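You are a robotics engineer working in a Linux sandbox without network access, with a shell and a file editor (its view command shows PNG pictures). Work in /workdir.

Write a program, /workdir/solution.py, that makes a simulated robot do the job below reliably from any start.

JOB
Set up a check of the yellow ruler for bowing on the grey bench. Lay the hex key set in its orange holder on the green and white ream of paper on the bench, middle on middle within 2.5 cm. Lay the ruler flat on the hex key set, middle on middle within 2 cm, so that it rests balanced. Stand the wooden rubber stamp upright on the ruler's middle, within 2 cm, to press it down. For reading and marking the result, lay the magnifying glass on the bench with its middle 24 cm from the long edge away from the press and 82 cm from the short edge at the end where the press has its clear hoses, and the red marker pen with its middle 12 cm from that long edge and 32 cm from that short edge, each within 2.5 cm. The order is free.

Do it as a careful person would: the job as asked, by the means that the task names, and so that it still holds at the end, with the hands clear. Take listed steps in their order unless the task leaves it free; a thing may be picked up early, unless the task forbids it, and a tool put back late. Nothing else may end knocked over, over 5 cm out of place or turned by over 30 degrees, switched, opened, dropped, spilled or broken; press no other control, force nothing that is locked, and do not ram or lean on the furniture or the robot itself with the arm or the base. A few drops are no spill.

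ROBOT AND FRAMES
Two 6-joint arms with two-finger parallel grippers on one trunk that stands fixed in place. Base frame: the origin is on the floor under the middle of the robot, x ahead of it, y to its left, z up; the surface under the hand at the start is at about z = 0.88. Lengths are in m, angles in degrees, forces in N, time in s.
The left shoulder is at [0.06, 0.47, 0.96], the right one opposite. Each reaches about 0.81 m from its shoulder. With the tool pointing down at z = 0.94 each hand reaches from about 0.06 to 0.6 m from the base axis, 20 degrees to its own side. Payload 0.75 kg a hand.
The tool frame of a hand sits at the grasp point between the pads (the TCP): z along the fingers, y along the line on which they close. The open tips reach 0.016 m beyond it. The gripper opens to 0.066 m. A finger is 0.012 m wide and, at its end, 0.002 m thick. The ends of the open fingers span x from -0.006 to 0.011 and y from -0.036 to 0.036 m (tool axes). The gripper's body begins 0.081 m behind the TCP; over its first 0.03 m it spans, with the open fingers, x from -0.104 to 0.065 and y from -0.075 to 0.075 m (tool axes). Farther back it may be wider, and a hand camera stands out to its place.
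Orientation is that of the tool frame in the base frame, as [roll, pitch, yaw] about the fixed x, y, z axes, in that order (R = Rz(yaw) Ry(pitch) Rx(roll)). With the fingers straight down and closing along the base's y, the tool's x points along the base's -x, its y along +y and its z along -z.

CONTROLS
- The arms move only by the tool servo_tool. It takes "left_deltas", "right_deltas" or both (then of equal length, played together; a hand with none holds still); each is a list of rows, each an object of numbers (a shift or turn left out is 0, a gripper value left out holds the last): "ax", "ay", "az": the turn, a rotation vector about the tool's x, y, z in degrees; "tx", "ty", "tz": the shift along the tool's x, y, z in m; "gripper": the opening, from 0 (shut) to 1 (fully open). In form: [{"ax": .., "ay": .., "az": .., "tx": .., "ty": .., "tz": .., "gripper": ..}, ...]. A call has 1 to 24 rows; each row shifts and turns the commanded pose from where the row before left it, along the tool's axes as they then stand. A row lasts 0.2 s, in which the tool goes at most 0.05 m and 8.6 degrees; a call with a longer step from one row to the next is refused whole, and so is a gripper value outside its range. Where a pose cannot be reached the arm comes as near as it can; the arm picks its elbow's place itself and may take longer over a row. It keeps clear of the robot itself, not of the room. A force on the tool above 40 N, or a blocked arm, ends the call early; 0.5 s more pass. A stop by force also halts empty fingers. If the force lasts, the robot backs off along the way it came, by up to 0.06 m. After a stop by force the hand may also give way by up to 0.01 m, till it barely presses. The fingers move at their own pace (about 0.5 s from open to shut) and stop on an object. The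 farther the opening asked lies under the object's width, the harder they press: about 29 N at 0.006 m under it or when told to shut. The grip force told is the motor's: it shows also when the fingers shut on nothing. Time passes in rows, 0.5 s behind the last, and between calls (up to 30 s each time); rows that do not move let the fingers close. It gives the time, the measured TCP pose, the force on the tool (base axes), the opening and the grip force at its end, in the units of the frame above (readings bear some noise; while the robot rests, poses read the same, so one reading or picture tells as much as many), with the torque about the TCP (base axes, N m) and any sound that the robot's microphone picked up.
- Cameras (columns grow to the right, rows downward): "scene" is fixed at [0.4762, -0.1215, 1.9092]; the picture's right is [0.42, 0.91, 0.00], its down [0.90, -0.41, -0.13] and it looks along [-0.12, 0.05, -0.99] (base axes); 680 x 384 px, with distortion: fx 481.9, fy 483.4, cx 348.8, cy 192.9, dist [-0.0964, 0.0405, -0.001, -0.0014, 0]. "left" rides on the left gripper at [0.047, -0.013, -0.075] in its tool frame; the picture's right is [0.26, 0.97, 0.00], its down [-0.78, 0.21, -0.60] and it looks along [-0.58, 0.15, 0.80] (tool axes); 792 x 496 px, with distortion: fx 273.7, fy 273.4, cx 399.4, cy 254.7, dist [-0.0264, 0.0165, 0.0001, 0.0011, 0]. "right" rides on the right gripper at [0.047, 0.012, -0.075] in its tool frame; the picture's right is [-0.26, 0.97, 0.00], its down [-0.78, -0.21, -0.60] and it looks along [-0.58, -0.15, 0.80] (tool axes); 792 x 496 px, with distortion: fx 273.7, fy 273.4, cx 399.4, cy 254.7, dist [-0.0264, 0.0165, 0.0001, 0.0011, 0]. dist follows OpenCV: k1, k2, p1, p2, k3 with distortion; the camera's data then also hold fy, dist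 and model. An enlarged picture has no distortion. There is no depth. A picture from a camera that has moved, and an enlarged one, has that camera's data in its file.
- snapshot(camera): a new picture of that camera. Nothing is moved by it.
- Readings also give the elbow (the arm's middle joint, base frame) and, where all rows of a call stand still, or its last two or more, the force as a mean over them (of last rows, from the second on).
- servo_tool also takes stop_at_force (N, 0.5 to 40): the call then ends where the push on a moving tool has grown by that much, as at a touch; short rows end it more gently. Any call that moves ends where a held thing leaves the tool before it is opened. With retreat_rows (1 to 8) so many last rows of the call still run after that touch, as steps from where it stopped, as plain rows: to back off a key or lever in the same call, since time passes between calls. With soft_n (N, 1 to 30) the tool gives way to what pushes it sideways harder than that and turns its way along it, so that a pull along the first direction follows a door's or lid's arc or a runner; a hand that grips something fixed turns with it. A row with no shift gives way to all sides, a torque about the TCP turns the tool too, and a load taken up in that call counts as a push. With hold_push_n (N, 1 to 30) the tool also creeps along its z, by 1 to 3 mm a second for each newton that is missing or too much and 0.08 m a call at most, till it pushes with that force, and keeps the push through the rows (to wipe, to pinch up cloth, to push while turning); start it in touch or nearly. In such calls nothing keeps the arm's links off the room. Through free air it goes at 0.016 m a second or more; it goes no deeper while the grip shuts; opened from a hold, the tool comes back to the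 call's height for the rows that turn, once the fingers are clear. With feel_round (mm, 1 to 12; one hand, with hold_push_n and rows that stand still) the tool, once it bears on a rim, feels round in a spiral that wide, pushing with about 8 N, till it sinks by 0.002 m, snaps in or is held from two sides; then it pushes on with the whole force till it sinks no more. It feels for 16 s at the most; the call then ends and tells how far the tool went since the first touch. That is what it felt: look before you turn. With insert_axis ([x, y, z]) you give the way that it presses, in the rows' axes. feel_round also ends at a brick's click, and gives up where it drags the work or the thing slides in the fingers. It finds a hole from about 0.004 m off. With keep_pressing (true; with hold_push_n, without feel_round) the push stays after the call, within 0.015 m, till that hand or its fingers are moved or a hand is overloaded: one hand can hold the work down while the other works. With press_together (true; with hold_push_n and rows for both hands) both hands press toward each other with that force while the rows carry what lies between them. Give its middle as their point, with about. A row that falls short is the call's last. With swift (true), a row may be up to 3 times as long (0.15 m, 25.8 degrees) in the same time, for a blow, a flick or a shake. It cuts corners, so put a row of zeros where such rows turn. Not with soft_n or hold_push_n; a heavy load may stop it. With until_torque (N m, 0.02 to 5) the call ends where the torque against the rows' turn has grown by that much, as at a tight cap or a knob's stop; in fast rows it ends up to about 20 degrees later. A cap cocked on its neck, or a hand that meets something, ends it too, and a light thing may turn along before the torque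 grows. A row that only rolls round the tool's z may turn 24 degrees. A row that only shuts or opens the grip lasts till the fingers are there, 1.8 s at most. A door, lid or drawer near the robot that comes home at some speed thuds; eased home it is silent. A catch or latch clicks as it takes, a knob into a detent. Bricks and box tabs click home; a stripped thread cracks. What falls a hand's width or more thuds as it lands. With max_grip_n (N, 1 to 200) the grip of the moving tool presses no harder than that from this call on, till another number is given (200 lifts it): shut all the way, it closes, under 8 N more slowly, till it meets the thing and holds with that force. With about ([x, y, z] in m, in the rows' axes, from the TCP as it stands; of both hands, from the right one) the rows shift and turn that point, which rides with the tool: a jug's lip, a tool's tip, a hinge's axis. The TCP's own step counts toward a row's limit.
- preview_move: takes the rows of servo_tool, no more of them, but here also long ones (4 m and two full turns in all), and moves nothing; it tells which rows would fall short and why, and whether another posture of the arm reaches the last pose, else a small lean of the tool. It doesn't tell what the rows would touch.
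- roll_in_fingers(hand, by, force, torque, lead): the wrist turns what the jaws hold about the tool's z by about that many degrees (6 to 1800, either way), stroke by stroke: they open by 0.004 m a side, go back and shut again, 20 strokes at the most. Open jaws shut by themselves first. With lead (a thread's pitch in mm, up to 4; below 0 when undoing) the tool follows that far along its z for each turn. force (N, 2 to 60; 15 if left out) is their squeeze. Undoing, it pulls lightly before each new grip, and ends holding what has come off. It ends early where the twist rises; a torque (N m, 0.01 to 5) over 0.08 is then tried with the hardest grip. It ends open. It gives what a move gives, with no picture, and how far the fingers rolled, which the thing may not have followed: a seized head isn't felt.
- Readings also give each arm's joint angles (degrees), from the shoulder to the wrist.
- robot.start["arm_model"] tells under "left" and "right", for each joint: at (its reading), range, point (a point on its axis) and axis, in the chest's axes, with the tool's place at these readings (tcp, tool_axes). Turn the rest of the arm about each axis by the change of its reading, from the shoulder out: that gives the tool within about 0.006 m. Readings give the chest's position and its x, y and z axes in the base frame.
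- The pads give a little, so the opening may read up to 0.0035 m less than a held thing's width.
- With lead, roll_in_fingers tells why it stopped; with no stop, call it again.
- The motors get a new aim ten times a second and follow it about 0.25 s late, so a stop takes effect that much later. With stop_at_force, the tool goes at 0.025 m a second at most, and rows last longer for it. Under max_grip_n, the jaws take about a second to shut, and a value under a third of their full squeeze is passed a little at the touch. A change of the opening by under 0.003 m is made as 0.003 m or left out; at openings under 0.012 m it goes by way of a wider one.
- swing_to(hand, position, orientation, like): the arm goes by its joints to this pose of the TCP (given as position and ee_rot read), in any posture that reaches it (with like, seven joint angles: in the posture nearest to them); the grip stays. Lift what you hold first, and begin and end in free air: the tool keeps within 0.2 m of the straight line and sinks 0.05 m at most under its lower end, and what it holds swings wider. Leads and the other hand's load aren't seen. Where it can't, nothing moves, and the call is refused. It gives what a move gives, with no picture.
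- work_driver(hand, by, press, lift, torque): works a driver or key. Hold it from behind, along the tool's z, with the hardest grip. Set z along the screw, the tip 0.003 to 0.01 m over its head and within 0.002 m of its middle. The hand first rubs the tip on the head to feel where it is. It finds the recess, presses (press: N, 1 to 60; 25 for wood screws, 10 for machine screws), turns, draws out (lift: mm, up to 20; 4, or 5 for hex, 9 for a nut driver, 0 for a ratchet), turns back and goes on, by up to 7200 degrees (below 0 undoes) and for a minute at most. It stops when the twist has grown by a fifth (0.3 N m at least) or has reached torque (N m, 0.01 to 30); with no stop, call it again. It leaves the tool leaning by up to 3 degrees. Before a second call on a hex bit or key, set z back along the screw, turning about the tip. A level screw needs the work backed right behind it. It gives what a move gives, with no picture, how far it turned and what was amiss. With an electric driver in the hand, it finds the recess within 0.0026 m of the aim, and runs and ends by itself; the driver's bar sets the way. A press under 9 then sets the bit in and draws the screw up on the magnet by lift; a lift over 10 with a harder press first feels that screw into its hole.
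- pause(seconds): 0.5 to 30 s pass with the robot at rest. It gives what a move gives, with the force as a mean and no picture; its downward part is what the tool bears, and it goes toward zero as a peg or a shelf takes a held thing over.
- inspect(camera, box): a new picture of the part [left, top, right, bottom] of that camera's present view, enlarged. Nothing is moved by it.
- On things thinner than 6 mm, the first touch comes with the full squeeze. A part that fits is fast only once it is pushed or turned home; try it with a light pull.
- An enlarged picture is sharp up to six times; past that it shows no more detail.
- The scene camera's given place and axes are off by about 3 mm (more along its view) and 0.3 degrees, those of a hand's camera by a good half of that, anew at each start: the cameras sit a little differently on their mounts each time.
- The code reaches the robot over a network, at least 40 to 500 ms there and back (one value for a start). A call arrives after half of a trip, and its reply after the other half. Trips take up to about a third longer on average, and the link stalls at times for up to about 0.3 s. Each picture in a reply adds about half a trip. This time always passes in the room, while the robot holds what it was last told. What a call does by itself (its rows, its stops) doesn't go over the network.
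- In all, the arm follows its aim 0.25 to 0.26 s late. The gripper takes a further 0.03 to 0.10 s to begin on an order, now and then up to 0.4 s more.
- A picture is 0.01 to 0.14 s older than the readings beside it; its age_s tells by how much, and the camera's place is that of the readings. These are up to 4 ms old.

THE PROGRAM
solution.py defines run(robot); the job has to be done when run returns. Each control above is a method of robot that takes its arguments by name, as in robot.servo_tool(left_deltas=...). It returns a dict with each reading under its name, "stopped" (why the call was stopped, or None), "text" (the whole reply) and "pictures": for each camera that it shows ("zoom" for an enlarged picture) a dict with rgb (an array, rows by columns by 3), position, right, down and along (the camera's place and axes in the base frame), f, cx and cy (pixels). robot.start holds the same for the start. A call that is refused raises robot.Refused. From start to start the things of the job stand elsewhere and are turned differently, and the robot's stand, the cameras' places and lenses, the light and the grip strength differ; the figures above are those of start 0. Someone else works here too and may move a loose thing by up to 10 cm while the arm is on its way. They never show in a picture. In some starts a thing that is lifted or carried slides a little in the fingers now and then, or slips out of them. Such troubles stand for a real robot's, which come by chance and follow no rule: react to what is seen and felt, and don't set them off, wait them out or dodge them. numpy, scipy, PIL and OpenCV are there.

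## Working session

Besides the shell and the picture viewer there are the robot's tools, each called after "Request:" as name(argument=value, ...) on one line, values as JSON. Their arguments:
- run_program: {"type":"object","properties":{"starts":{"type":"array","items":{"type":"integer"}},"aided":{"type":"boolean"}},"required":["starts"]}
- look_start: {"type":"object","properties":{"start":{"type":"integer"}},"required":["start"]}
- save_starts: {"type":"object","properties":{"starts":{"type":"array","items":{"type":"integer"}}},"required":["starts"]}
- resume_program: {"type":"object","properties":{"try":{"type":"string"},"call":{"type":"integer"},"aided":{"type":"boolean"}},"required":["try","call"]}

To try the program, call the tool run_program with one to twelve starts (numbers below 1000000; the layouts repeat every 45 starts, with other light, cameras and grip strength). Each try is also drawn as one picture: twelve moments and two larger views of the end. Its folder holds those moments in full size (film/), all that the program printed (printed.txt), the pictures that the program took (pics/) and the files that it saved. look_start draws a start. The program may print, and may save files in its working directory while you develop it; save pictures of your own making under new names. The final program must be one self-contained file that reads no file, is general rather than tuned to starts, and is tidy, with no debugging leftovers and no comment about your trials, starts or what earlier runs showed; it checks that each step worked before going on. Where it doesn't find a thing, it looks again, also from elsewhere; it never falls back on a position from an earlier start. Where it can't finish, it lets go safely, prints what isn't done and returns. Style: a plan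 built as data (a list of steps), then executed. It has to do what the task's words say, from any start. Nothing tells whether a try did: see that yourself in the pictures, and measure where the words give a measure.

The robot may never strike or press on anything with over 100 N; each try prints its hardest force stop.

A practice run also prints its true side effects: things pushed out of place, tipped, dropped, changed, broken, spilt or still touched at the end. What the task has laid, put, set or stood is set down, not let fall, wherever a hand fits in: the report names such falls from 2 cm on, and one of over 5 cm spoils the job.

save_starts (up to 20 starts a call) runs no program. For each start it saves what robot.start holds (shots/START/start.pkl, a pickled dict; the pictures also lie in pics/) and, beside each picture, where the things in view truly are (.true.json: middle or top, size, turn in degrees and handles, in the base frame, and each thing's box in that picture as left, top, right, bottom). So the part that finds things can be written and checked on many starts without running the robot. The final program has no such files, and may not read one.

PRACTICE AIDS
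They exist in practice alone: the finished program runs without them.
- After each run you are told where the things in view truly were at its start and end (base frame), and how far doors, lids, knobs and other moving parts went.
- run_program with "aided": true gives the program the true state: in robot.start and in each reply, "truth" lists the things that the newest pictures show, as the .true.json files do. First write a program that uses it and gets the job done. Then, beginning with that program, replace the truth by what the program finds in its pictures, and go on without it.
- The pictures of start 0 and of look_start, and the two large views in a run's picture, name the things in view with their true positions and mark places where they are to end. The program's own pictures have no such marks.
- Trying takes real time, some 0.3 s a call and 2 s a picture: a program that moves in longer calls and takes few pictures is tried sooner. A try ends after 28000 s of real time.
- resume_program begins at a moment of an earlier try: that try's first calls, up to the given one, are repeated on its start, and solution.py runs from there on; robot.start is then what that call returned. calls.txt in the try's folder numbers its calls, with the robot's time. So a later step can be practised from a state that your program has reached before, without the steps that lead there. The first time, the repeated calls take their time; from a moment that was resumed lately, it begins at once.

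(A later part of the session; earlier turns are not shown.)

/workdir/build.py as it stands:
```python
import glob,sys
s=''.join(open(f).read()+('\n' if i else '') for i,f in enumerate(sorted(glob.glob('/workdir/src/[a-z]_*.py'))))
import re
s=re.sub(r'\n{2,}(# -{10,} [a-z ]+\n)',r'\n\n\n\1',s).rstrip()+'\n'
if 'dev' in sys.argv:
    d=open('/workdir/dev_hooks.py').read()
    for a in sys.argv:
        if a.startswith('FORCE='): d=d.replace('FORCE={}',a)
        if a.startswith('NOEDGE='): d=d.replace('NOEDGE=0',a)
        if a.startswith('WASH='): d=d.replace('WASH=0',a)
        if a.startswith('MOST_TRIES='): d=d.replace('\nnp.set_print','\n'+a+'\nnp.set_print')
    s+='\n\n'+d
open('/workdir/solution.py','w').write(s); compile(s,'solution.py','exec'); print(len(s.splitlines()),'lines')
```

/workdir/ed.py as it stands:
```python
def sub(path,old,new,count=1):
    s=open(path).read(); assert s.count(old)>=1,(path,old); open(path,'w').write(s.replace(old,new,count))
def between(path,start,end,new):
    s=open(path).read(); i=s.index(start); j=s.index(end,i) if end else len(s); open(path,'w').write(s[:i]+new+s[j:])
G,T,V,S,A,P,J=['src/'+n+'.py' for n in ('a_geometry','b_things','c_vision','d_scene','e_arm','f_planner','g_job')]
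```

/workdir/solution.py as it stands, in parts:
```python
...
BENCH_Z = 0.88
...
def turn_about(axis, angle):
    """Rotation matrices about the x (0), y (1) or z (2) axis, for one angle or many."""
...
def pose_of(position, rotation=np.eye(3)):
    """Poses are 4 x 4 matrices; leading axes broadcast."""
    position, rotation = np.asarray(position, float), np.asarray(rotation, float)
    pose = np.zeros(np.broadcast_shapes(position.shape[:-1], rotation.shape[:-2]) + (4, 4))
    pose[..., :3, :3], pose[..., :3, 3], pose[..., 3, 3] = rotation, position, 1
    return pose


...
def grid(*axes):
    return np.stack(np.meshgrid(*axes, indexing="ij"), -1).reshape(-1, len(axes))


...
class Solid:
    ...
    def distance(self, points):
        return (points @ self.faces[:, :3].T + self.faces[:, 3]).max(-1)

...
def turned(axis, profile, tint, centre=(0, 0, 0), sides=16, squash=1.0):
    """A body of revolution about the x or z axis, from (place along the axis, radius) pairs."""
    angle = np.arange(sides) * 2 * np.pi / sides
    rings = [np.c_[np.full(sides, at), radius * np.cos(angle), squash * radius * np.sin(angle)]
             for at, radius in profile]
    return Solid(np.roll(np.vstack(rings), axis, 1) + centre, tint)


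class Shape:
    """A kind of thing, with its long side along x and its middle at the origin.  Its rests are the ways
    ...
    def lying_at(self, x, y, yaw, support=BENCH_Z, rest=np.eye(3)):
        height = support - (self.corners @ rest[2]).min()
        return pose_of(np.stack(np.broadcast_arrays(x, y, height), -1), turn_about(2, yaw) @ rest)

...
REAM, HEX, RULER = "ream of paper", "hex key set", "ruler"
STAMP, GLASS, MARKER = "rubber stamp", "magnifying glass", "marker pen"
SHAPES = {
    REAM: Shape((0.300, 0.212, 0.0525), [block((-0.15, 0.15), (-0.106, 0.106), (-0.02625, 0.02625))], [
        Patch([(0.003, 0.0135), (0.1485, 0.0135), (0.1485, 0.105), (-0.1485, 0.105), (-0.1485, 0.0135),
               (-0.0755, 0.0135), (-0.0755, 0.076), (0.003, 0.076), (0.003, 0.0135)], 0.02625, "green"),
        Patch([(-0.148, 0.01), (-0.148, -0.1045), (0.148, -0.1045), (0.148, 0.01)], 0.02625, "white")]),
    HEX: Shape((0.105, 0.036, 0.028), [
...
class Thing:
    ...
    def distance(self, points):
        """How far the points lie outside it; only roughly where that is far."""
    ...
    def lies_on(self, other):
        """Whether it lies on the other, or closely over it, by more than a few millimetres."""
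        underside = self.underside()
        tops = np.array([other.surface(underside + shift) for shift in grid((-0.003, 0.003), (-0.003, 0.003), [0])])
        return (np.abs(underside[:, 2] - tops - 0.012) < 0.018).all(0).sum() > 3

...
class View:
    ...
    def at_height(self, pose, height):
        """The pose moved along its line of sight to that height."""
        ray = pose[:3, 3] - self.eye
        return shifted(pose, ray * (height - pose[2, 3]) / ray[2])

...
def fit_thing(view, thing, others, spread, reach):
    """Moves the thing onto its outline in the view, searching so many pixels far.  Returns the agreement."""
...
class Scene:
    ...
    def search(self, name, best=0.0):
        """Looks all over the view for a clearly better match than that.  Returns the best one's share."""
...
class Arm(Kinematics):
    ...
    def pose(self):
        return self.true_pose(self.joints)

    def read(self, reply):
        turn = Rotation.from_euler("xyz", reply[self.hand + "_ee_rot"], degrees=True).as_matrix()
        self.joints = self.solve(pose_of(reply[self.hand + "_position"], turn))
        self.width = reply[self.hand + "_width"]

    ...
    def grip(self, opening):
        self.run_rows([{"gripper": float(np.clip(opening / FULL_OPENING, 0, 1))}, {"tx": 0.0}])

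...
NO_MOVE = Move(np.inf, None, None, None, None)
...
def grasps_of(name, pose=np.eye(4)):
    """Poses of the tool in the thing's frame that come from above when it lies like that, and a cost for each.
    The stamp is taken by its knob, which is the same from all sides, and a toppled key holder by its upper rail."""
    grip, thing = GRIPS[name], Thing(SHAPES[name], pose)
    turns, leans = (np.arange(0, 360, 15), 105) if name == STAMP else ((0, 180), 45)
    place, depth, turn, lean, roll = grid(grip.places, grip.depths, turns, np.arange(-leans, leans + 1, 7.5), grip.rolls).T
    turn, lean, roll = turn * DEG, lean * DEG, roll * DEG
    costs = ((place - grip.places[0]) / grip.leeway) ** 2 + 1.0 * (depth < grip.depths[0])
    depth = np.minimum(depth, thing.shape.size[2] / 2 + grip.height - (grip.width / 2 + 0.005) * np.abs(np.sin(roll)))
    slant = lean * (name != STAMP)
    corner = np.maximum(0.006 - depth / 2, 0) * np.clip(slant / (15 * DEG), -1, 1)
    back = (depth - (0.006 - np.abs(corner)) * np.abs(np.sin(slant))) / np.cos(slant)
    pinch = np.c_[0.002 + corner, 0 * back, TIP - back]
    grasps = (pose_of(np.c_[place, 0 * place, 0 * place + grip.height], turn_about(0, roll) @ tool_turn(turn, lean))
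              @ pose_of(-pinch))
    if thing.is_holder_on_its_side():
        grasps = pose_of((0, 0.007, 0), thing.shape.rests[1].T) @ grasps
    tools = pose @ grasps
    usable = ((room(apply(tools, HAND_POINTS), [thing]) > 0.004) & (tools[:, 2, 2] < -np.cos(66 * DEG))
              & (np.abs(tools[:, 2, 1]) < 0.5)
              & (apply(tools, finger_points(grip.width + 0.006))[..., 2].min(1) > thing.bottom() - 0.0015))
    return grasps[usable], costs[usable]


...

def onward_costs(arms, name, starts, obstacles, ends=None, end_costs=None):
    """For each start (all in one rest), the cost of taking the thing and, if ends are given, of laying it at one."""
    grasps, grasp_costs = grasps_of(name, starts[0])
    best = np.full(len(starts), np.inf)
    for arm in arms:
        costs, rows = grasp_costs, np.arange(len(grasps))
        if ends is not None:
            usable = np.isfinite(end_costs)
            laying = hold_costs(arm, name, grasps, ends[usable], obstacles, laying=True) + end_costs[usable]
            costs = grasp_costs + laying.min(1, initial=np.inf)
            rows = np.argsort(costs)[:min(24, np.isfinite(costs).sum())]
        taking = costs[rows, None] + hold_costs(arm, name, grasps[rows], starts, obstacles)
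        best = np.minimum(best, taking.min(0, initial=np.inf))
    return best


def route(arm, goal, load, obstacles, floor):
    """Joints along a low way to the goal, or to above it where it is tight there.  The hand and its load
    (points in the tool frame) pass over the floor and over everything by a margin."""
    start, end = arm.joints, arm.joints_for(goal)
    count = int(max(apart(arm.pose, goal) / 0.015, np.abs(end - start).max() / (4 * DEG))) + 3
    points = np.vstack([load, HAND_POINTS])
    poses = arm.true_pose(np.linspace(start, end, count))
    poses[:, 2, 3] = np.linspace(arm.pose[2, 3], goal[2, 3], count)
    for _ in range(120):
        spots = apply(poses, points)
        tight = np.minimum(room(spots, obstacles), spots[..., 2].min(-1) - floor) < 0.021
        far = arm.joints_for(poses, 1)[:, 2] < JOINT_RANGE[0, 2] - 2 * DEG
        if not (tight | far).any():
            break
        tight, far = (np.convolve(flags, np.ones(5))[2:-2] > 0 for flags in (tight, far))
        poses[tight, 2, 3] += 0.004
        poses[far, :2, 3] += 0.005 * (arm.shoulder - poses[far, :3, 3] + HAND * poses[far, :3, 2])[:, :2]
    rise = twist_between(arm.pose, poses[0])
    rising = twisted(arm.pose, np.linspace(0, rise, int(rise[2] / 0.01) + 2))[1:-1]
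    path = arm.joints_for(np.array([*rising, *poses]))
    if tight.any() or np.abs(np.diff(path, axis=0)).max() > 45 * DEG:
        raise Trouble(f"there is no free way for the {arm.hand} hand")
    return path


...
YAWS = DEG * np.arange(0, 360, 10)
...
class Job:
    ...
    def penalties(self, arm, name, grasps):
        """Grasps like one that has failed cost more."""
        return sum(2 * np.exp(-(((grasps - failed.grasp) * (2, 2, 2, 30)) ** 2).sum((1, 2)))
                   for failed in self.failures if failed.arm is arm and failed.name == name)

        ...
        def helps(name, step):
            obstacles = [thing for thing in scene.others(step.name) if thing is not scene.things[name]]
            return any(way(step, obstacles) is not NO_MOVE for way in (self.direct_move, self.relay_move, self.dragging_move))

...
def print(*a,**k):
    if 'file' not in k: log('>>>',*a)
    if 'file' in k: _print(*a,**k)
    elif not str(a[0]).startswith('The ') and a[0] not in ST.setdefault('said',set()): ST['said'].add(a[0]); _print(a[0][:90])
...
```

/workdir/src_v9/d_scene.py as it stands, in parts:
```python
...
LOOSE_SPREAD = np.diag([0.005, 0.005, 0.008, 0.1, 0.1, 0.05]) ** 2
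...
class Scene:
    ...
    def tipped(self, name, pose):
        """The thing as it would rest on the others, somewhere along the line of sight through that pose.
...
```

```bash
cd /workdir && cat src/c_vision.py src/d_scene.py
```

```text
# -------------------------------------------------------------------------------------- vision

def ramp(value, low, high):
    return np.clip((value - low) / (high - low), 0, 1)


# How well a colour fits a tint, from log(red / green), log(green / blue) and log(brightness),
# all taken against the bench's grey.
TINTS = {
    "yellow": lambda a, b, l: ramp(b, 0.2, 0.5) * ramp(a, -0.2, -0.08) * ramp(a / np.maximum(b, 0.1), 0.55, 0.35),
    "orange": lambda a, b, l: ramp(a, 0.08, 0.28) * ramp(b, 0.02, 0.14) * ramp(a / np.maximum(b, 0.1), 0.45, 0.7),
    "wood": lambda a, b, l: (ramp(a + b, 0.18, 0.48) * ramp(b, 0.06, 0.16) * ramp(a / np.maximum(b, 0.1), 0.25, 0.45)
                             * ramp(a / np.maximum(b, 0.1), 1.5, 1.05)),
    "red": lambda a, b, l: ramp(a, 0.2, 0.6) * ramp(b / np.maximum(a, 0.1), 0.55, 0.3),
    "green": lambda a, b, l: ramp(b - a, 0.14, 0.34) * ramp(a, -0.02, -0.1),
    "blue": lambda a, b, l: ramp(-a - b, 0.1, 0.24) * ramp(l, -0.3, -0.1),
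    "white": lambda a, b, l: ramp(l, 0.1, 0.3) * ramp(np.abs(a) + np.abs(b), 0.28, 0.16),
    "dark": lambda a, b, l: ramp(l, -0.45, -0.85) * ramp(np.abs(a) + np.abs(b), 0.45, 0.25),
}
# Mixes of red, green and blue, one of which falls sharply at a tint's border.
CONTRASTS = {"yellow": [(0.5, 0.5, -1)], "orange": [(1, -0.4, -0.6)], "wood": [(1, 0, -1), (0, -0.5, 0)],
             "red": [(1, -0.5, -0.5)], "green": [(-0.7, 0.6, -0.5)], "blue": [(-0.6, 0.1, 1)],
             "white": [(0.3, 0.4, 0.3)], "dark": [(-0.3, -0.4, -0.3)]}
# The colourless tints are also known by a step in log(brightness) against what lies just outside.
LIGHT_STEPS = {"white": 0.08, "dark": -0.22}


class View:
    """A picture with its camera.  blockers are things that may hide others in it."""

    def __init__(self, picture, blockers=()):
        self.image = picture["rgb"].astype(np.float32)
        self.focal = np.array([picture["f"], picture.get("fy", picture["f"])])
        self.centre = np.array([picture["cx"], picture["cy"]])
        self.lens = np.asarray(picture.get("dist", np.zeros(5)), float)
        axes = np.c_[picture["right"], picture["down"], picture["along"]]
        self.pose = pose_of(picture["position"], Rotation.from_matrix(axes).as_matrix())
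        self.size = np.array(self.image.shape[1::-1])
        self.blockers, self.grey = list(blockers), np.full(3, 160.0)

    @property
    def eye(self):
        return self.pose[:3, 3]

    def project(self, points):
        """Pixels of the points, and whether they lie in the picture."""
        local = (points - self.eye) @ self.pose[:3, :3]
        x, y = (local[..., k] / np.maximum(local[..., 2], 1e-4) for k in (0, 1))
        k1, k2, p1, p2 = self.lens[:4]
        r2 = x * x + y * y
        gain = 1 + k1 * r2 + k2 * r2 * r2
        pixels = self.centre + self.focal * np.stack([x * gain + 2 * p1 * x * y + p2 * (r2 + 2 * x * x),
                                                      y * gain + 2 * p2 * x * y + p1 * (r2 + 2 * y * y)], -1)
        inside = (local[..., 2] > 0.01) & (r2 < 3) & ((pixels > 1) & (pixels < self.size - 2)).all(-1)
        return pixels, inside

    def at_height(self, pose, height):
        """The pose moved along its line of sight to that height."""
        ray = pose[:3, 3] - self.eye
        return shifted(pose, ray * (height - pose[2, 3]) / ray[2])

    def colours(self, pixels):
        """Colours at a 2-d array of pixels."""
        pixels = np.clip(pixels, -9, 9999).astype(np.float32)
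        return cv2.remap(self.image, pixels[..., 0], pixels[..., 1], cv2.INTER_LINEAR, borderMode=cv2.BORDER_REPLICATE)

    def shows(self, points, things=()):
        """Pixels of the points, and whether nothing known keeps them from being seen."""
        pixels, seen = self.project(points)
        for thing in (*self.blockers, *things):
            seen[seen] = thing.entry(self.eye, points[seen]) > 0.999
        return pixels, seen

    def balance(self, on_bench, things):
        """Takes the bench's grey from the colourless pixels that should show the bare bench."""
        pixels = grid(np.linspace(0.02, 0.98, 56), np.linspace(0.02, 0.98, 36)) * self.size
        rays = np.c_[(pixels - self.centre) / self.focal, np.ones(len(pixels))] @ self.pose[:3, :3].T
        points = self.eye + rays * (BENCH_Z - self.eye[2]) / np.minimum(rays[:, 2:], -0.01)
        pixels, seen = self.shows(points[on_bench(points) & (rays[:, 2] < -0.2)], things)
        if seen.sum() >= 20:
            colours = self.colours(pixels[seen][None])[0]
            colours = colours[(np.ptp(np.log(colours + 6), axis=1) < 0.25) & (colours.mean(1) > 60)]
            if len(colours) >= 10:
                level = np.log(colours.mean(1))
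                self.grey = np.median(colours[np.abs(level - np.sort(level)[int(0.4 * len(level))]) < 0.12], 0)

    def is_washed_out(self):
        """Whether it is so bright that the bench, and the lighter things with it, come out nearly white."""
        return self.grey.mean() > 238

    def tones(self, colours):
        logs = np.log((colours + 6) / (self.grey + 6))
        return logs[..., 0] - logs[..., 1], logs[..., 1] - logs[..., 2], logs.mean(-1)

    def tones_at(self, points):
        """Tones at a 2-d array of points, and whether those can be seen."""
        pixels, seen = self.shows(points)
        return np.array(self.tones(self.colours(pixels))), seen


def outline_points(view, thing, part, others, spacing):
    """Visible points on the part's outline, their pixels, and the outward direction in the picture.
    An edge gets the fewer points the more it is seen end-on."""
    rotation = thing.pose[:3, :3]
    eye = (view.eye - thing.pose[:3, 3]) @ rotation
    start, end, outward = part.outline(eye)
    lengths, distances = np.linalg.norm(end - start, axis=1), np.linalg.norm((start - eye, end - eye), axis=2).min(0)
    aslant = np.linalg.norm(np.cross(end - start, start - eye), axis=1) / (lengths * distances)
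    counts = np.maximum(1, lengths * np.minimum(1.5 * aslant, 1) // spacing).astype(int) * (aslant > 0.15)
    edge = np.repeat(np.arange(len(counts)), counts)
    share = (np.arange(len(edge)) - (np.cumsum(counts) - counts)[edge] + 0.5) / counts[edge]
    points = apply(thing.pose, start[edge] + share[:, None] * (end - start)[edge])
    along, outward = (end - start)[edge] @ rotation.T, outward[edge] @ rotation.T
    normal = np.cross(along, points - view.eye)
    normal *= (np.sign((normal * outward).sum(1)) / np.linalg.norm(normal, axis=1))[:, None]
    pixels, seen = view.shows(points + 0.0008 * normal, others)
    if isinstance(part, Solid):
        seen[seen] = np.isinf(thing.entry(view.eye, (points + 0.0008 * normal)[seen], but=part))
    points, along = points[seen], along[seen] / np.linalg.norm(along[seen], axis=1)[:, None]
    pixels = view.project(points)[0]
    tangent = view.project(points + 1e-4 * along)[0] - pixels
    across = tangent[:, ::-1] * (1, -1) / np.maximum(np.linalg.norm(tangent, axis=1), 1e-9)[:, None]
    across *= np.sign(((view.project(points + 1e-4 * normal[seen])[0] - pixels) * across).sum(1))[:, None]
    return points, pixels, across


def border_offsets(view, tint, pixels, across, reach):
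    """How many pixels farther out the tint's border truly lies (nan where there is none)."""
    steps = np.arange(-reach - 4, reach + 5)
    colours = view.colours(pixels[:, None] + steps[:, None] * across[:, None])
    redness, yellowness, light = view.tones(colours)
    fit = TINTS[tint](redness, yellowness, light)
    inner = np.maximum(fit[:, 1:-7], np.maximum(fit[:, 2:-6], fit[:, 3:-5]))
    outer = np.minimum(fit[:, 5:-3], np.minimum(fit[:, 6:-2], fit[:, 7:-1]))
    border = (inner > 0.5) & (inner - outer > 0.45)
    if tint in LIGHT_STEPS:
        step = light[:, 2:-6] - light[:, 6:-2]
        border |= ((step / LIGHT_STEPS[tint] > 1)
                   & (TINTS[tint](redness[:, 2:-6], yellowness[:, 2:-6], light[:, 2:-6] + step) > 0.5))
    value = colours / view.grey @ np.array(CONTRASTS[tint], np.float32).T
    fall = (value[:, :-2] - value[:, 2:]).max(-1)
    before, slope, after = fall[:, 2:-4], fall[:, 3:-3], fall[:, 4:-2]
    border &= (slope >= before) & (slope >= after) & (slope > 0.02)
    score = border * np.sqrt(np.abs(slope)) / (1 + (1.5 * steps[4:-4] / reach) ** 2)
    rows, best = np.arange(len(pixels)), score.argmax(1)
    before, slope, after = before[rows, best], slope[rows, best], after[rows, best]
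    offsets = best - reach + 0.5 * (after - before) / np.maximum(2 * slope - before - after, 1e-6)
    found = pixels + offsets[:, None] * across
    return np.where(border[rows, best] & ((found > 2) & (found < view.size - 3)).all(1), offsets, np.nan)


def match_outline(view, thing, others, reach):
    """Points on the thing's outline, their offsets in pixels, and the offsets' gradients in space."""
    spacing = np.clip(np.linalg.norm(thing.shape.size) / 60, 0.002, 0.005)
    found = [(np.zeros((0, 3)), np.zeros(0), np.zeros((0, 3)))]
    for part in thing.shape.seen:
        points, pixels, across = outline_points(view, thing, part, others, spacing)
        if len(points):
            gradient = np.stack([((view.project(points + 1e-4 * axis)[0] - pixels) * across).sum(1) / 1e-4
                                 for axis in np.eye(3)], 1)
            found.append((points, border_offsets(view, part.tint, pixels, across, reach), gradient))
    return [np.concatenate(column) for column in zip(*found)]


def fit_twist(matches, pivot, spread, moved, reach):
    """The twist about the pivot that best explains the matches, given its prior covariance (spread)
    and the twist already made.  Returns it with its information matrix."""
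    points, offsets, gradient = (column[np.isfinite(matches[1])] for column in matches)
    rows = np.c_[gradient, np.cross(points - pivot, gradient)]
    noise = np.hypot(0.7, 0.0005 * np.linalg.norm(gradient, axis=1))
    twist = np.zeros(6)
    for width in np.geomspace(max(reach / 2, 1.5), max(reach / 8, 1.0), 5):
        weight = 0.1 / noise ** 2 / (1 + ((offsets - rows @ twist) / np.maximum(width, 1.5 * noise)) ** 2) ** 2
        information = rows.T @ (weight[:, None] * rows)
        pull = rows.T @ (weight * (offsets + rows @ moved))
        twist = spread @ np.linalg.solve(np.eye(6) + information @ spread, pull) - moved
    return twist, information


def agreement(view, thing, others):
    """The share of the thing's outline that shows where it should, with extra weight on its ends or sides,
    whichever are worse.  None if too little of it is in view."""
    points, offsets, gradient = match_outline(view, thing, others, 8)
    if len(points) < 15:
        return None
    scale = np.linalg.norm(gradient, axis=1)
    agree = np.abs(np.nan_to_num(offsets, nan=99)) < 3 * np.hypot(0.7, 0.0005 * scale)
    facing = (gradient @ thing.pose[:3, :2] / scale[:, None]).T ** 2
    return (agree.mean() + min([agree.mean()] + [row @ agree / row.sum() for row in facing if row.sum() > 3])) / 2


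def faces_the_other_way(view, holder):
    """Whether the view shows the key holder's plain orange back where its keys should be, or the reverse."""
    side = np.sign((view.eye - holder.pose[:3, 3]) @ holder.pose[:3, 2])
    spots = grid(np.linspace(-0.02, 0.02, 9), np.linspace(-0.008, 0.008, 5), [side * holder.shape.size[2] / 2])
    tones, seen = view.tones_at(apply(holder.pose, spots)[None])
    return seen.sum() > 10 and ((TINTS["orange"](*tones)[seen] > 0.5).mean() > 0.8) == (side > 0)


def narrowing(reach):
    return [max(4, int(reach * 0.6 ** k)) for k in range(int(np.log(max(reach, 5) / 4) / 0.5) + 3)]


def fit_thing(view, thing, others, spread, reach):
    """Moves the thing onto its outline in the view, searching so many pixels far.  Returns the agreement."""
    moved = np.zeros(6)
    for width in narrowing(reach):
        twist, _ = fit_twist(match_outline(view, thing, others, width), thing.pose[:3, 3], spread, moved, width)
        thing.pose, moved = twisted(thing.pose, twist), moved + twist
    return agreement(view, thing, others) or 0.0


def fit_camera(view, things, spread, reach):
    """Moves the view's camera, and the blockers that ride with it, till the things lie on their outlines.
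    Returns the information matrix of its pose and the share of the outlines that were found."""
    moved = np.zeros(6)
    for width in narrowing(reach):
        found = [match_outline(view, thing, [other for other in things if other is not thing], width)
                 for thing in things]
        points, offsets, gradient = [np.concatenate(column) for column in zip(*found)]
        twist, information = fit_twist((points, offsets, -gradient), view.eye, spread, moved, width)
        change = twisted(view.pose, twist) @ inverse(view.pose)
        view.pose, moved = change @ view.pose, moved + twist
        view.blockers = [Thing(blocker.shape, change @ blocker.pose) for blocker in view.blockers]
    return information, np.isfinite(offsets).sum() / max(len(offsets), 40)

# --------------------------------------------------------------------------------------- scene

CELL = 0.0025
MAP_X, MAP_Y = np.arange(0.05, 1.0, CELL), np.arange(-0.95, 0.9, CELL)
MAP = grid(MAP_X, MAP_Y, [BENCH_Z]).reshape(len(MAP_X), len(MAP_Y), 3)
SEARCH_BOUNDS = np.array([(-1, 0, -0.2), (0, 1, 0.9)])
CLUTTER_HEIGHT = 0.032
POOR_MATCH, FAIR_MATCH, GOOD_MATCH = 0.38, 0.56, 0.82
RESTS_ON = {RULER: (REAM, HEX), STAMP: (REAM, RULER)}
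LOOSE_SPREAD = np.diag([0.005, 0.005, 0.008, 0.1, 0.1, 0.05]) ** 2


def resting_spread(shift, turn):
    """Covariance of a thing that may have slid and turned on its support."""
    return np.diag([shift, shift, 0, 0, 0, turn]) ** 2


def first_line(across, along, change):
    """Slope and offset of the first straight ridge in the change (a row for each place across)."""
    peaks = (change > np.maximum(0.04, 0.12 * change.max(0))) & (change == cv2.dilate(change, np.ones((9, 1))))
    slope, offset = grid(np.arange(-0.025, 0.025, 0.0005), across).T[..., None]
    misses = across[peaks.argmax(0)] - slope * (along - along.mean()) - offset
    best = (np.exp(-(misses / 0.0015) ** 2) - 0.7 * (misses < -0.003)).sum(1).argmax()
    line = np.r_[slope[best], offset[best] - slope[best] * along.mean()]
    for width in (0.002, 0.001, 0.001):
        rows = (change * (np.abs(across[:, None] - np.polyval(line, along)) < 0.004)).argmax(0)
        weights = peaks[rows, np.arange(len(along))] * np.where(change.max(0) < 0.6, 1, 0.2) + 0.01
        line = np.polyfit(along, across[rows], 1, w=weights / (1 + ((across[rows] - np.polyval(line, along)) / width) ** 2))
    return line


def find_edge(view, things, outward, places, span, lighter):
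    """The first line beyond the things and their shadows, going outward over the places, at which the bench's grey
    gives way to another grey (with lighter: to a clearly lighter one) along most of the span.  Returns its outward
    normal's angle and its distance, or None."""
    along = np.arange(*span, 0.004)
< truncated lines 264-279 >
...angle, np.arange(*places, CELL), 2)
        lines += [(np.percentile(row[seen], 40), np.minimum(row[seen], 0.15).sum(), angle, place)
                  for row, seen, place in zip(change, shown, across) if seen.sum() > 25]
    lines = np.array([line[1:] for line in lines if line[0] > (0.08 if lighter else 0.045)])
    if not len(lines):
        return None
    halfway = lines[:, 2] + (outward - lines[:, 1]) * np.mean(span)
    lines = lines[halfway < halfway.min() + 0.025]
    _, angle, distance = lines[lines[:, 0].argmax()]
    across, change, shown = steps(angle, distance + np.arange(-0.02, 0.014, 0.0005), 4)
    usable = shown.all(0) & (change.max(0) > 0.045)
    if usable.sum() < 15:
        return None
    slope, distance = first_line(across, along[usable], change[:, usable])
    return angle - np.arctan(slope), distance


def templates(shape, rest, yaw):
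    """Per tint, a map of the thing from above: plus just inside its outline, minus just outside."""
    half = int(np.linalg.norm(shape.size) / 2 / CELL) + 6
    masks = {}
    for part in shape.seen:
        cells = (part.corners @ (turn_about(2, yaw) @ rest).T)[:, 1::-1] / CELL + half
        cells = (cells * 16).round().astype(np.int32)
        mask = masks.setdefault(part.tint, np.zeros((2 * half + 1, 2 * half + 1), np.uint8))
        cv2.fillPoly(mask, [cv2.convexHull(cells)], 1, shift=4)
    maps = {}
    for tint, mask in masks.items():
        inner = mask - cv2.erode(mask, np.ones((5, 5)))
        outer = cv2.dilate(mask, np.ones((9, 9))) - cv2.dilate(mask, np.ones((3, 3)))
        maps[tint] = (inner / inner.sum() - outer / outer.sum()).astype(np.float32) / len(masks)
    return maps


class Scene:
    """What is known of the bench and of what lies on it."""

    def __init__(self, robot):
        self.robot = robot
        self.things, self.cards, self.clutter = {}, [], []
        self.unsure = set()
        self.view = self.camera = self.long_edge = self.edges = None

    def look(self, blockers=()):
        """Where the bench comes out white, it is taken to be brighter still."""
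        self.take_view(View(self.robot.snapshot(camera="scene")["pictures"]["scene"], blockers), "scene")
        if self.view.is_washed_out():
            self.view.grey *= 1.3

    def take_view(self, view, camera):
        view.balance(self.on_bench, self.others())
        self.view, self.camera = view, camera

    def on_bench(self, points):
        """Whether the points are well inside the bench's edges; till those are known, whether they lie ahead."""
        if self.edges is None:
            return (np.abs(points[..., :2] - (0.6, -0.15)) < (0.25, 0.5)).all(-1)
        return ((self.from_edges(points) > 0.01) & (self.from_edges(points) < (0.66, 1.5))).all(-1)

    def zoom(self, points):
        """An enlarged view round those points, with the colours taken over from the whole view."""
        if self.camera != "scene":
            return self.view
        pixels = self.view.project(points)[0]
        margin = 0.05 * self.view.focal[0] / (self.view.eye[2] - BENCH_Z)
        low = np.clip(pixels.min(0) - margin, 0, self.view.size - 40)
        high = np.clip(pixels.max(0) + margin, low + 40, self.view.size)
        reply = self.robot.inspect(camera="scene", box=[int(v) for v in (*low, *high)])
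        view = View(reply["pictures"]["zoom"], self.view.blockers)
        (near, shown), (far, also) = view.project(MAP[::2, ::2]), self.view.project(MAP[::2, ::2])
        ratios = (view.colours(near) + 1)[shown & also] / (self.view.colours(far) + 1)[shown & also]
        view.grey = self.view.grey * (np.median(ratios, 0) if len(ratios) else 1)
        return view

    def measure_bench(self):
        """The robot stands at the long edge away from the press, whose hoses are at the left end."""
        if self.edges is not None:
            return
        view, things = self.view, list(self.things.values())
        near = self.long_edge = self.long_edge or find_edge(view, things, np.pi, (-0.45, -0.1), (-0.4, 0.9), False)
        left = near and find_edge(view, things, near[0] - np.pi / 2, (0.25, 0.9), (near[1] - 0.6, near[1] - 0.02), True)
        if left and abs(near[0] - left[0] - np.pi / 2) < 2.5 * DEG:
            self.edges = np.array([(np.cos(angle), np.sin(angle), distance) for angle, distance in (near, left)])
            view.balance(self.on_bench, self.others())
        elif left:
            self.long_edge = None

    def from_edges(self, points):
        """Distances from the long and from the short edge; till those are known, from the bounds of the search."""
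        edges = SEARCH_BOUNDS if self.edges is None else self.edges
        return edges[:, 2] - points[..., :2] @ edges[:, :2].T

    def bench_place(self, from_long, from_short):
        return np.linalg.solve(self.edges[:, :2], self.edges[:, 2] - (from_long, from_short))

    def others(self, name=None):
        return [thing for key, thing in self.things.items() if key != name] + self.clutter

    def support_under(self, name, place):
        """Heights that the thing could rest at there, the likeliest first."""
        heights = [thing.top() for key, thing in self.things.items() if key in RESTS_ON.get(name, (REAM,))
                   and key != name and thing.distance(np.array([[*place[:2], thing.pose[2, 3]]]))[0] < 0.012]
        return sorted(heights, reverse=True) or [BENCH_Z]

    def guesses(self, name, rest):
        """Rough poses in that rest at which the thing's colours show in the whole view, the best first."""
        shape = SHAPES[name]
        tones, inside = self.view.tones_at(MAP)
        on_bench = inside & (self.from_edges(MAP) > (-0.12 if name == RULER else -0.05, -0.05)).all(-1)
        fits = {part.tint: (TINTS[part.tint](*tones) * on_bench).astype(np.float32) for part in shape.seen}
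        best, best_yaw = np.full(MAP.shape[:2], -1.0), np.zeros(MAP.shape[:2])
        for yaw in DEG * np.arange(0, 180 if name in (RULER, HEX) else 360, 4 if name == RULER else 10):
            score = sum(cv2.filter2D(fits[tint], -1, kernel, borderType=cv2.BORDER_CONSTANT)
                        for tint, kernel in templates(shape, rest, yaw).items())
            best_yaw[score > best], best = yaw, np.maximum(best, score)
        best[(self.from_edges(MAP) < -0.01).any(-1) | (self.from_edges(MAP)[..., 0] > 0.6)] = -1
        for _ in range(3):
            cell = np.unravel_index(best.argmax(), best.shape)
            if best[cell] < 0.12:
                return
            seen = pose_of(MAP[cell])
            supports = {self.support_under(name, self.view.at_height(seen, BENCH_Z + rise)[:3, 3])[0]
                        for rise in (0, 0.06, 0.1)}
            for support in sorted(supports, reverse=True):
                middle = shape.lying_at(0, 0, 0, support, rest)[2, 3]
                x, y = self.view.at_height(seen, middle + (name == REAM) * shape.size[2] / 2)[:2, 3]
                yield shape.lying_at(x, y, best_yaw[cell], support, rest)
            best[np.linalg.norm(MAP - MAP[cell], axis=-1) < 0.05] = -1

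    def tipped(self, name, pose):
        """The thing as it would rest on the others, somewhere along the line of sight through that pose.
        None if it would lie level."""
        above = set(self.lying_on(name) if name in self.things else ()) - set(RESTS_ON.get(name, ()))
        supports = [thing for key, thing in self.things.items() if key not in (name, *above)] + self.clutter
        for _ in range(3):
            thing = Thing(SHAPES[name], settled(SHAPES[name], pose, supports))
            if np.ptp(ground(thing.underside(), supports)) < 0.005:
                return None
            pose = self.view.at_height(pose_of(pose[:3, 3], thing.pose[:3, :3]), thing.pose[2, 3])
        return None if thing.is_level() else Thing(SHAPES[name], pose)

    def is_possible(self, name, thing):
        """Whether something bears the thing there, it doesn't reach into another, and it hasn't got under one."""
        borne = np.isclose(self.support_under(name, thing.pose[:3, 3]), thing.bottom(), atol=0.005).any()
        above = self.lying_on(name) if name in self.things and name not in self.unsure else []
        skin = apply(thing.pose, thing.shape.skin)
        return ((borne or not thing.is_level()) and all(other.distance(skin).min() > -0.02 for other in self.clutter)
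                and all(other.distance(skin).min() > -0.005
                        and (key in above or name in RESTS_ON.get(key, (REAM,)) or not other.lies_on(thing))
                        for key, other in self.things.items() if key != name and key not in self.unsure))

    def refine(self, name, pose):
        """Fits the thing in an enlarged view, lying level or tipped over an edge.  Level is likelier, unless that
        puts it under a stray thing.  Returns the share of its outline that agrees, and the thing."""
        shape, others = SHAPES[name], self.others(name)
        view = self.zoom(apply(pose, shape.corners))
        reach = int((0.025 if name == RULER else 0.012) * view.focal[0] / (view.eye[2] - BENCH_Z))
        if not Thing(shape, pose).is_level():
            pose = shape.levelled(pose, self.support_under(name, pose[:3, 3])[0])
        fits = []
        for slide, turn in ([(0, turn) for turn in (0, 45, 90, 135)] if name == STAMP and pose[2, 2] > 0.9
                            else [(slide, 0) for slide in (0, 0.012, -0.012)]):
            if not fits or max(share for share, _ in fits) < 0.92:
                thing = Thing(shape, twisted(pose, np.r_[slide * pose[:2, 0], 0, 0, 0, turn * DEG]))
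                fits.append((fit_thing(view, thing, others, resting_spread(0.02, 0.3), reach), thing))
        level = max(fits, key=lambda pair: pair[0])[1]
        thing = name != REAM and self.tipped(name, self.view.at_height(level.pose, max(level.pose[2, 3], BENCH_Z + 0.04)))
        for _ in range(2):
            if thing:
                fit_thing(view, thing, others, resting_spread(0.02, 0.3), reach)
                thing = self.tipped(name, thing.pose)
        if thing:
            buried = any(other.lies_on(level) for key, other in self.things.items()
                         if key != name and name not in RESTS_ON.get(key, ()))
            fits.append((fit_thing(view, thing, others, LOOSE_SPREAD / 4, reach // 2) + (0.03 if buried else -0.03), thing))
        return max([(0.0, None)] + [(share, thing) for share, thing in fits if self.is_possible(name, thing) and
                                    apart(self.view.at_height(thing.pose, pose[2, 3]), pose) < 0.035],
                   key=lambda pair: pair[0])

    def confirm(self, name):
        """Looks for the thing where it was last, and forgets it if it isn't there.  Returns how well it shows."""
        if name not in self.things:
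            return 0.0
        thing = self.things[name]
        if agreement(self.view, thing, self.others(name)) is None:
            share = float(name not in self.unsure)
        else:
            share, self.things[name] = self.refine(name, thing.pose)
        if share < (FAIR_MATCH if name in self.unsure else POOR_MATCH):
            del self.things[name]
        self.unsure.discard(name)
        return share

    def search(self, name, best=0.0):
        """Looks all over the view for a clearly better match than that.  Returns the best one's share."""
        poses = (pose for rest in SHAPES[name].rests for pose in self.guesses(name, rest))
        while best < GOOD_MATCH and (pose := next(poses, None)) is not None:
            share, thing = self.refine(name, pose)
            if share > max(best + 0.05, FAIR_MATCH) and self.is_in_view(name, thing):
                best, self.things[name] = share, thing
        return best

    def is_in_view(self, name, thing):
        return self.view.shows(apply(thing.pose, thing.shape.skin), self.others(name))[1].mean() > 0.35

    def update(self, names):
        """Brings those things up to date.  Where one hides or bears another, it takes a second round."""
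        for _ in range(2):
            shares = [self.confirm(name) for name in names]
            names = [name for name, share in zip(names, shares) if self.search(name, share) < GOOD_MATCH]

    def has_moved(self, name):
        """Whether the view should show the thing where it was, but doesn't, even when enlarged."""
        thing = self.things[name]
        share = agreement(self.view, thing, self.others(name))
        if share is None or share > 0.6 or self.view.is_washed_out():
            return False
        share, found = self.refine(name, thing.pose)
        return share < 0.4 or apart(found.pose, thing.pose) > 0.008

    def lying_on(self, name):
        return [key for key, thing in self.things.items() if key not in (name, REAM) and thing.lies_on(self.things[name])]

    def patches(self, view, tint, least_area):
        """The corners of the patches of that tint on the bench, apart from the things of the job."""
        tones, inside = view.tones_at(MAP)
        hidden = np.zeros(inside.shape, np.uint8)
        for thing in self.things.values():
            hidden[::2, ::2] |= thing.entry(view.eye, MAP[::2, ::2].reshape(-1, 3)).reshape(hidden[::2, ::2].shape) < 1
        mask = (TINTS[tint](*tones) > 0.5) & inside & self.on_bench(MAP) & (cv2.dilate(hidden, np.ones((7, 7))) == 0)
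        for border in cv2.findContours(mask.astype(np.uint8), cv2.RETR_EXTERNAL, cv2.CHAIN_APPROX_SIMPLE)[0]:
            hull = cv2.approxPolyDP(cv2.convexHull(border), 1.5, True)[:, 0]
            if cv2.contourArea(hull) * CELL ** 2 > least_area:
                yield MAP[hull[:, 1], hull[:, 0], :2]

    def find_clutter(self, view):
        """Dark things that aren't of the job, such as the tray, are in the way."""
        for corners in self.patches(view, "dark", 0.002):
            prism = np.vstack([np.c_[corners, np.full(len(corners), z)] for z in (-CLUTTER_HEIGHT, CLUTTER_HEIGHT)])
            self.clutter.append(Thing(Shape((0, 0, 0), [Solid(prism)]), pose_of(BENCH_Z * UP)))

    def find_cards(self):
        """The sides of the cards on the bench serve as landmarks for the hand cameras."""
        for tint in () if self.cards else ("blue", "yellow"):
            for corners in self.patches(self.view, tint, 0.005):
                self.add_card(tint, corners)

    def add_card(self, tint, corners):
        (x, y), size, yaw = cv2.minAreaRect(corners.astype(np.float32))
        half, pose = np.array(size) / 2, pose_of((x, y, BENCH_Z), turn_about(2, yaw * DEG))
        signs = np.array([(-1, -1), (1, -1), (1, 1), (-1, 1), (-1, -1)])
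        view = self.zoom(apply(pose, np.c_[signs * half, np.zeros(5)]))
        for first, second in zip(signs, signs[1:]):
            side = Thing(Shape((*size, 0), [], [Patch(np.array([first, second]) * half, 0.0005, tint)]), pose)
            if fit_thing(view, side, self.others(), resting_spread(0.005, 0.03), 12) > 0.8:
                self.cards.append(side)
```

```bash
cd /workdir && python3 - <<'EOF'
exec(open('ed.py').read())
s=open(P).read()
a=s.index('def onward_costs'); b=s.index('def route')
t=s[a:b].replace('For each start (all in one rest), the cost of taking the thing and, if ends are given, of laying it at one.',
  'For each pose (all in one rest), the cost of taking the thing and, if ends are given, of laying it at one.').replace('starts','poses')
open(P,'w').write(s[:a]+t+s[b:])
EOF
python3 build.py && python3 - <<'EOF'
import ast,re,collections
s=open('/workdir/solution.py').read(); T=ast.parse(s)
names=collections.Counter(re.findall(r'[A-Za-z_]\w*',s))
defs=set()
for n in ast.walk(T):
    if isinstance(n,(ast.FunctionDef,ast.ClassDef)): defs.add(n.name)
    if isinstance(n,ast.Name) and isinstance(n.ctx,ast.Store): defs.add(n.id)
    if isinstance(n,ast.Attribute) and isinstance(n.ctx,ast.Store): defs.add(n.attr)
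    if isinstance(n,ast.alias): defs.add(n.asname or n.name)
print('once only:',[d for d in defs if names[d]<2])
for f in ast.walk(T):
    if isinstance(f,ast.FunctionDef):
        loads={n.id for n in ast.walk(f) if isinstance(n,ast.Name) and isinstance(n.ctx,ast.Load)}
        st={n.id for n in ast.walk(f) if isinstance(n,ast.Name) and isinstance(n.ctx,ast.Store)}|{a.arg for a in f.args.args}
        u=st-loads-{'_','self'}
        if u: print('unused in',f.name,u)
L=s.split('\n'); print('longest',max(map(len,L)),[(i+1,len(l)) for i,l in enumerate(L) if len(l)>120])
print([l.strip() for l in L if re.search(r'open\(|pickle|truth|TODO|debug|trial|\bstarts\b|earlier run',l,re.I)])
EOF
python3 -m pyflakes solution.py 2>&1 | head
```

```text
1872 lines
once only: []
longest 126 [(556, 124), (570, 123), (746, 122), (754, 124), (801, 122), (1150, 123), (1513, 121), (1514, 122), (1575, 123), (1646, 126), (1649, 125)]
[]
python3.13: No module named pyflakes
```

```bash
cd /workdir && awk 'length>120{print FILENAME":"FNR": "$0}' src/*.py
```

```text
src/d_scene.py:29:         line = np.polyfit(along, across[rows], 1, w=weights / (1 + ((across[rows] - np.polyval(line, along)) / width) ** 2))
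src/d_scene.py:43:             inside &= (thing.distance(points) > 0.025) & (across > thing.pose[:3, 3] @ turn_about(2, angle)[:, 0])[:, None]
src/d_scene.py:219:         thing = name != REAM and self.tipped(name, self.view.at_height(level.pose, max(level.pose[2, 3], BENCH_Z + 0.04)))
src/d_scene.py:227:             fits.append((fit_thing(view, thing, others, LOOSE_SPREAD / 4, reach // 2) + (0.03 if buried else -0.03), thing))
src/d_scene.py:274:         return [key for key, thing in self.things.items() if key not in (name, REAM) and thing.lies_on(self.things[name])]
src/f_planner.py:68:     place, depth, turn, lean, roll = grid(grip.places, grip.depths, turns, np.arange(-leans, leans + 1, 7.5), grip.rolls).T
src/g_job.py:214:         stand = Thing(Shape((0, 0, 0), [turned(2, [(0, width / 2), (height, width / 2)], None)]), pose_of((x, y, level)))
src/g_job.py:215:         poses, obstacles = SHAPES[RULER].lying_at(x + 0 * YAWS, y, YAWS, level + height), [self.scene.things[REAM], stand]
src/g_job.py:276:             costs = (costs[:, :1] + costs[:, 1:]) / 2 + end_costs + np.reshape(self.penalties(arm, name, presses), (-1, 1))
src/g_job.py:347:             return any(way(step, obstacles) is not NO_MOVE for way in (self.direct_move, self.relay_move, self.dragging_move))
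src/g_job.py:350:             name for name in scene.things if name != REAM and any(name != step.name and helps(name, step) for step in steps)]
```

```bash
cd /workdir && sed -n 33,52p src/d_scene.py && python3 - <<'EOF'
exec(open('ed.py').read())
sub(S,'''        line = np.polyfit(along, across[rows], 1, w=weights / (1 + ((across[rows] - np.polyval(line, along)) / width) ** 2))
''','''        misses = across[rows] - np.polyval(line, along)
        line = np.polyfit(along, across[rows], 1, w=weights / (1 + (misses / width) ** 2))
''')
sub(S,'''            inside &= (thing.distance(points) > 0.025) & (across > thing.pose[:3, 3] @ turn_about(2, angle)[:, 0])[:, None]
''','''            beyond = across > thing.pose[:3, 3] @ turn_about(2, angle)[:, 0]
            inside &= (thing.distance(points) > 0.025) & beyond[:, None]
''')
sub(S,'''        thing = name != REAM and self.tipped(name, self.view.at_height(level.pose, max(level.pose[2, 3], BENCH_Z + 0.04)))
''','''        raised = self.view.at_height(level.pose, max(level.pose[2, 3], BENCH_Z + 0.04))
        thing = name != REAM and self.tipped(name, raised)
''')
sub(S,'''            fits.append((fit_thing(view, thing, others, LOOSE_SPREAD / 4, reach // 2) + (0.03 if buried else -0.03), thing))
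''','''            share = fit_thing(view, thing, others, LOOSE_SPREAD / 4, reach // 2)
            fits.append((share + (0.03 if buried else -0.03), thing))
''')
sub(S,'''        return [key for key, thing in self.things.items() if key not in (name, REAM) and thing.lies_on(self.things[name])]
''','''        return [key for key, thing in self.things.items()
                if key not in (name, REAM) and thing.lies_on(self.things[name])]
''')
sub(P,'''    turns, leans = (np.arange(0, 360, 15), 105) if name == STAMP else ((0, 180), 45)
    place, depth, turn, lean, roll = grid(grip.places, grip.depths, turns, np.arange(-leans, leans + 1, 7.5), grip.rolls).T
''','''    turns, most_lean = (np.arange(0, 360, 15), 105) if name == STAMP else ((0, 180), 45)
    leans = np.arange(-most_lean, most_lean + 1, 7.5)
    place, depth, turn, lean, roll = grid(grip.places, grip.depths, turns, leans, grip.rolls).T
''')
sub(J,'''        stand = Thing(Shape((0, 0, 0), [turned(2, [(0, width / 2), (height, width / 2)], None)]), pose_of((x, y, level)))
        poses, obstacles = SHAPES[RULER].lying_at(x + 0 * YAWS, y, YAWS, level + height), [self.scene.things[REAM], stand]
''','''        stand = Shape((0, 0, 0), [turned(2, [(0, width / 2), (height, width / 2)], None)])
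        obstacles = [self.scene.things[REAM], Thing(stand, pose_of((x, y, level)))]
        poses = SHAPES[RULER].lying_at(x + 0 * YAWS, y, YAWS, level + height)
''')
sub(J,'''            costs = (costs[:, :1] + costs[:, 1:]) / 2 + end_costs + np.reshape(self.penalties(arm, name, presses), (-1, 1))
''','''            penalties = np.reshape(self.penalties(arm, name, presses), (-1, 1))
            costs = (costs[:, :1] + costs[:, 1:]) / 2 + end_costs + penalties
''')
sub(J,'''            return any(way(step, obstacles) is not NO_MOVE for way in (self.direct_move, self.relay_move, self.dragging_move))
''','''            return any(way(step, obstacles) is not NO_MOVE
                       for way in (self.direct_move, self.relay_move, self.dragging_move))
''')
sub(J,'''            name for name in scene.things if name != REAM and any(name != step.name and helps(name, step) for step in steps)]
''','''            name for name in scene.things
            if name != REAM and any(name != step.name and helps(name, step) for step in steps)]
''')
EOF
python3 build.py; awk 'length>120' solution.py | wc -l; grep -n "DEV\|dev.txt" solution.py; tail -25 solution.py; cp -r src src_v10
```

```text
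def find_edge(view, things, outward, places, span, lighter):
    """The first line beyond the things and their shadows, going outward over the places, at which the bench's grey
    gives way to another grey (with lighter: to a clearly lighter one) along most of the span.  Returns its outward
    normal's angle and its distance, or None."""
    along = np.arange(*span, 0.004)

    def steps(angle, across, half):
        points = (grid(across, along, [BENCH_Z]) @ turn_about(2, angle).T).reshape(len(across), len(along), 3)
        tones, inside = view.tones_at(points)
        for thing in things:
            inside &= (thing.distance(points) > 0.025) & (across > thing.pose[:3, 3] @ turn_about(2, angle)[:, 0])[:, None]
        tones = np.array([cv2.blur(tone * gain, (5, 1)) for tone, gain in zip(tones, (2, 2, 1))])
        inner, outer = tones[:, :-2 * half], tones[:, 2 * half:]
        grey = (np.abs(inner[:2]).max(0) < 0.14) & (np.abs(inner[2]) < 0.4) & (np.abs(outer[:2]).max(0) < 0.4)
        if lighter:
            grey &= (outer[2] > inner[2]) & (np.abs(outer[:2]).max(0) < 0.2)
        return across[half:-half], np.linalg.norm(outer - inner, axis=0) * grey, inside[:-2 * half] & inside[2 * half:]

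    lines = []
    for angle in outward + DEG * np.arange(-6, 6.1, 0.5):
1882 lines
0
        self.let_go()

    def attempt(self, action, *arguments):
        try:
            return action(*arguments)
        except (Trouble, self.scene.robot.Refused, ValueError, QhullError) as trouble:
            print(f"Trouble: {trouble}.")

    def run(self):
        for arm in self.arms:
            self.attempt(arm.swing_to, arm.rest_pose)
        if any(self.attempt(self.make_move) for _ in range(MOST_TRIES) if self.dead_ends < MOST_DEAD_ENDS):
            print("All is done.")
            return
        for action in (self.recover, self.put_away, self.put_down_here):
            if self.load:
                self.attempt(action)
        for arm in self.arms:
            self.attempt(self.park, arm)
        self.attempt(self.survey)
        print("Not done: " + (", ".join(step.name for step in PLAN if not self.is_done(step)) or "nothing") + ".")


def run(robot):
    Job(robot).run()
```

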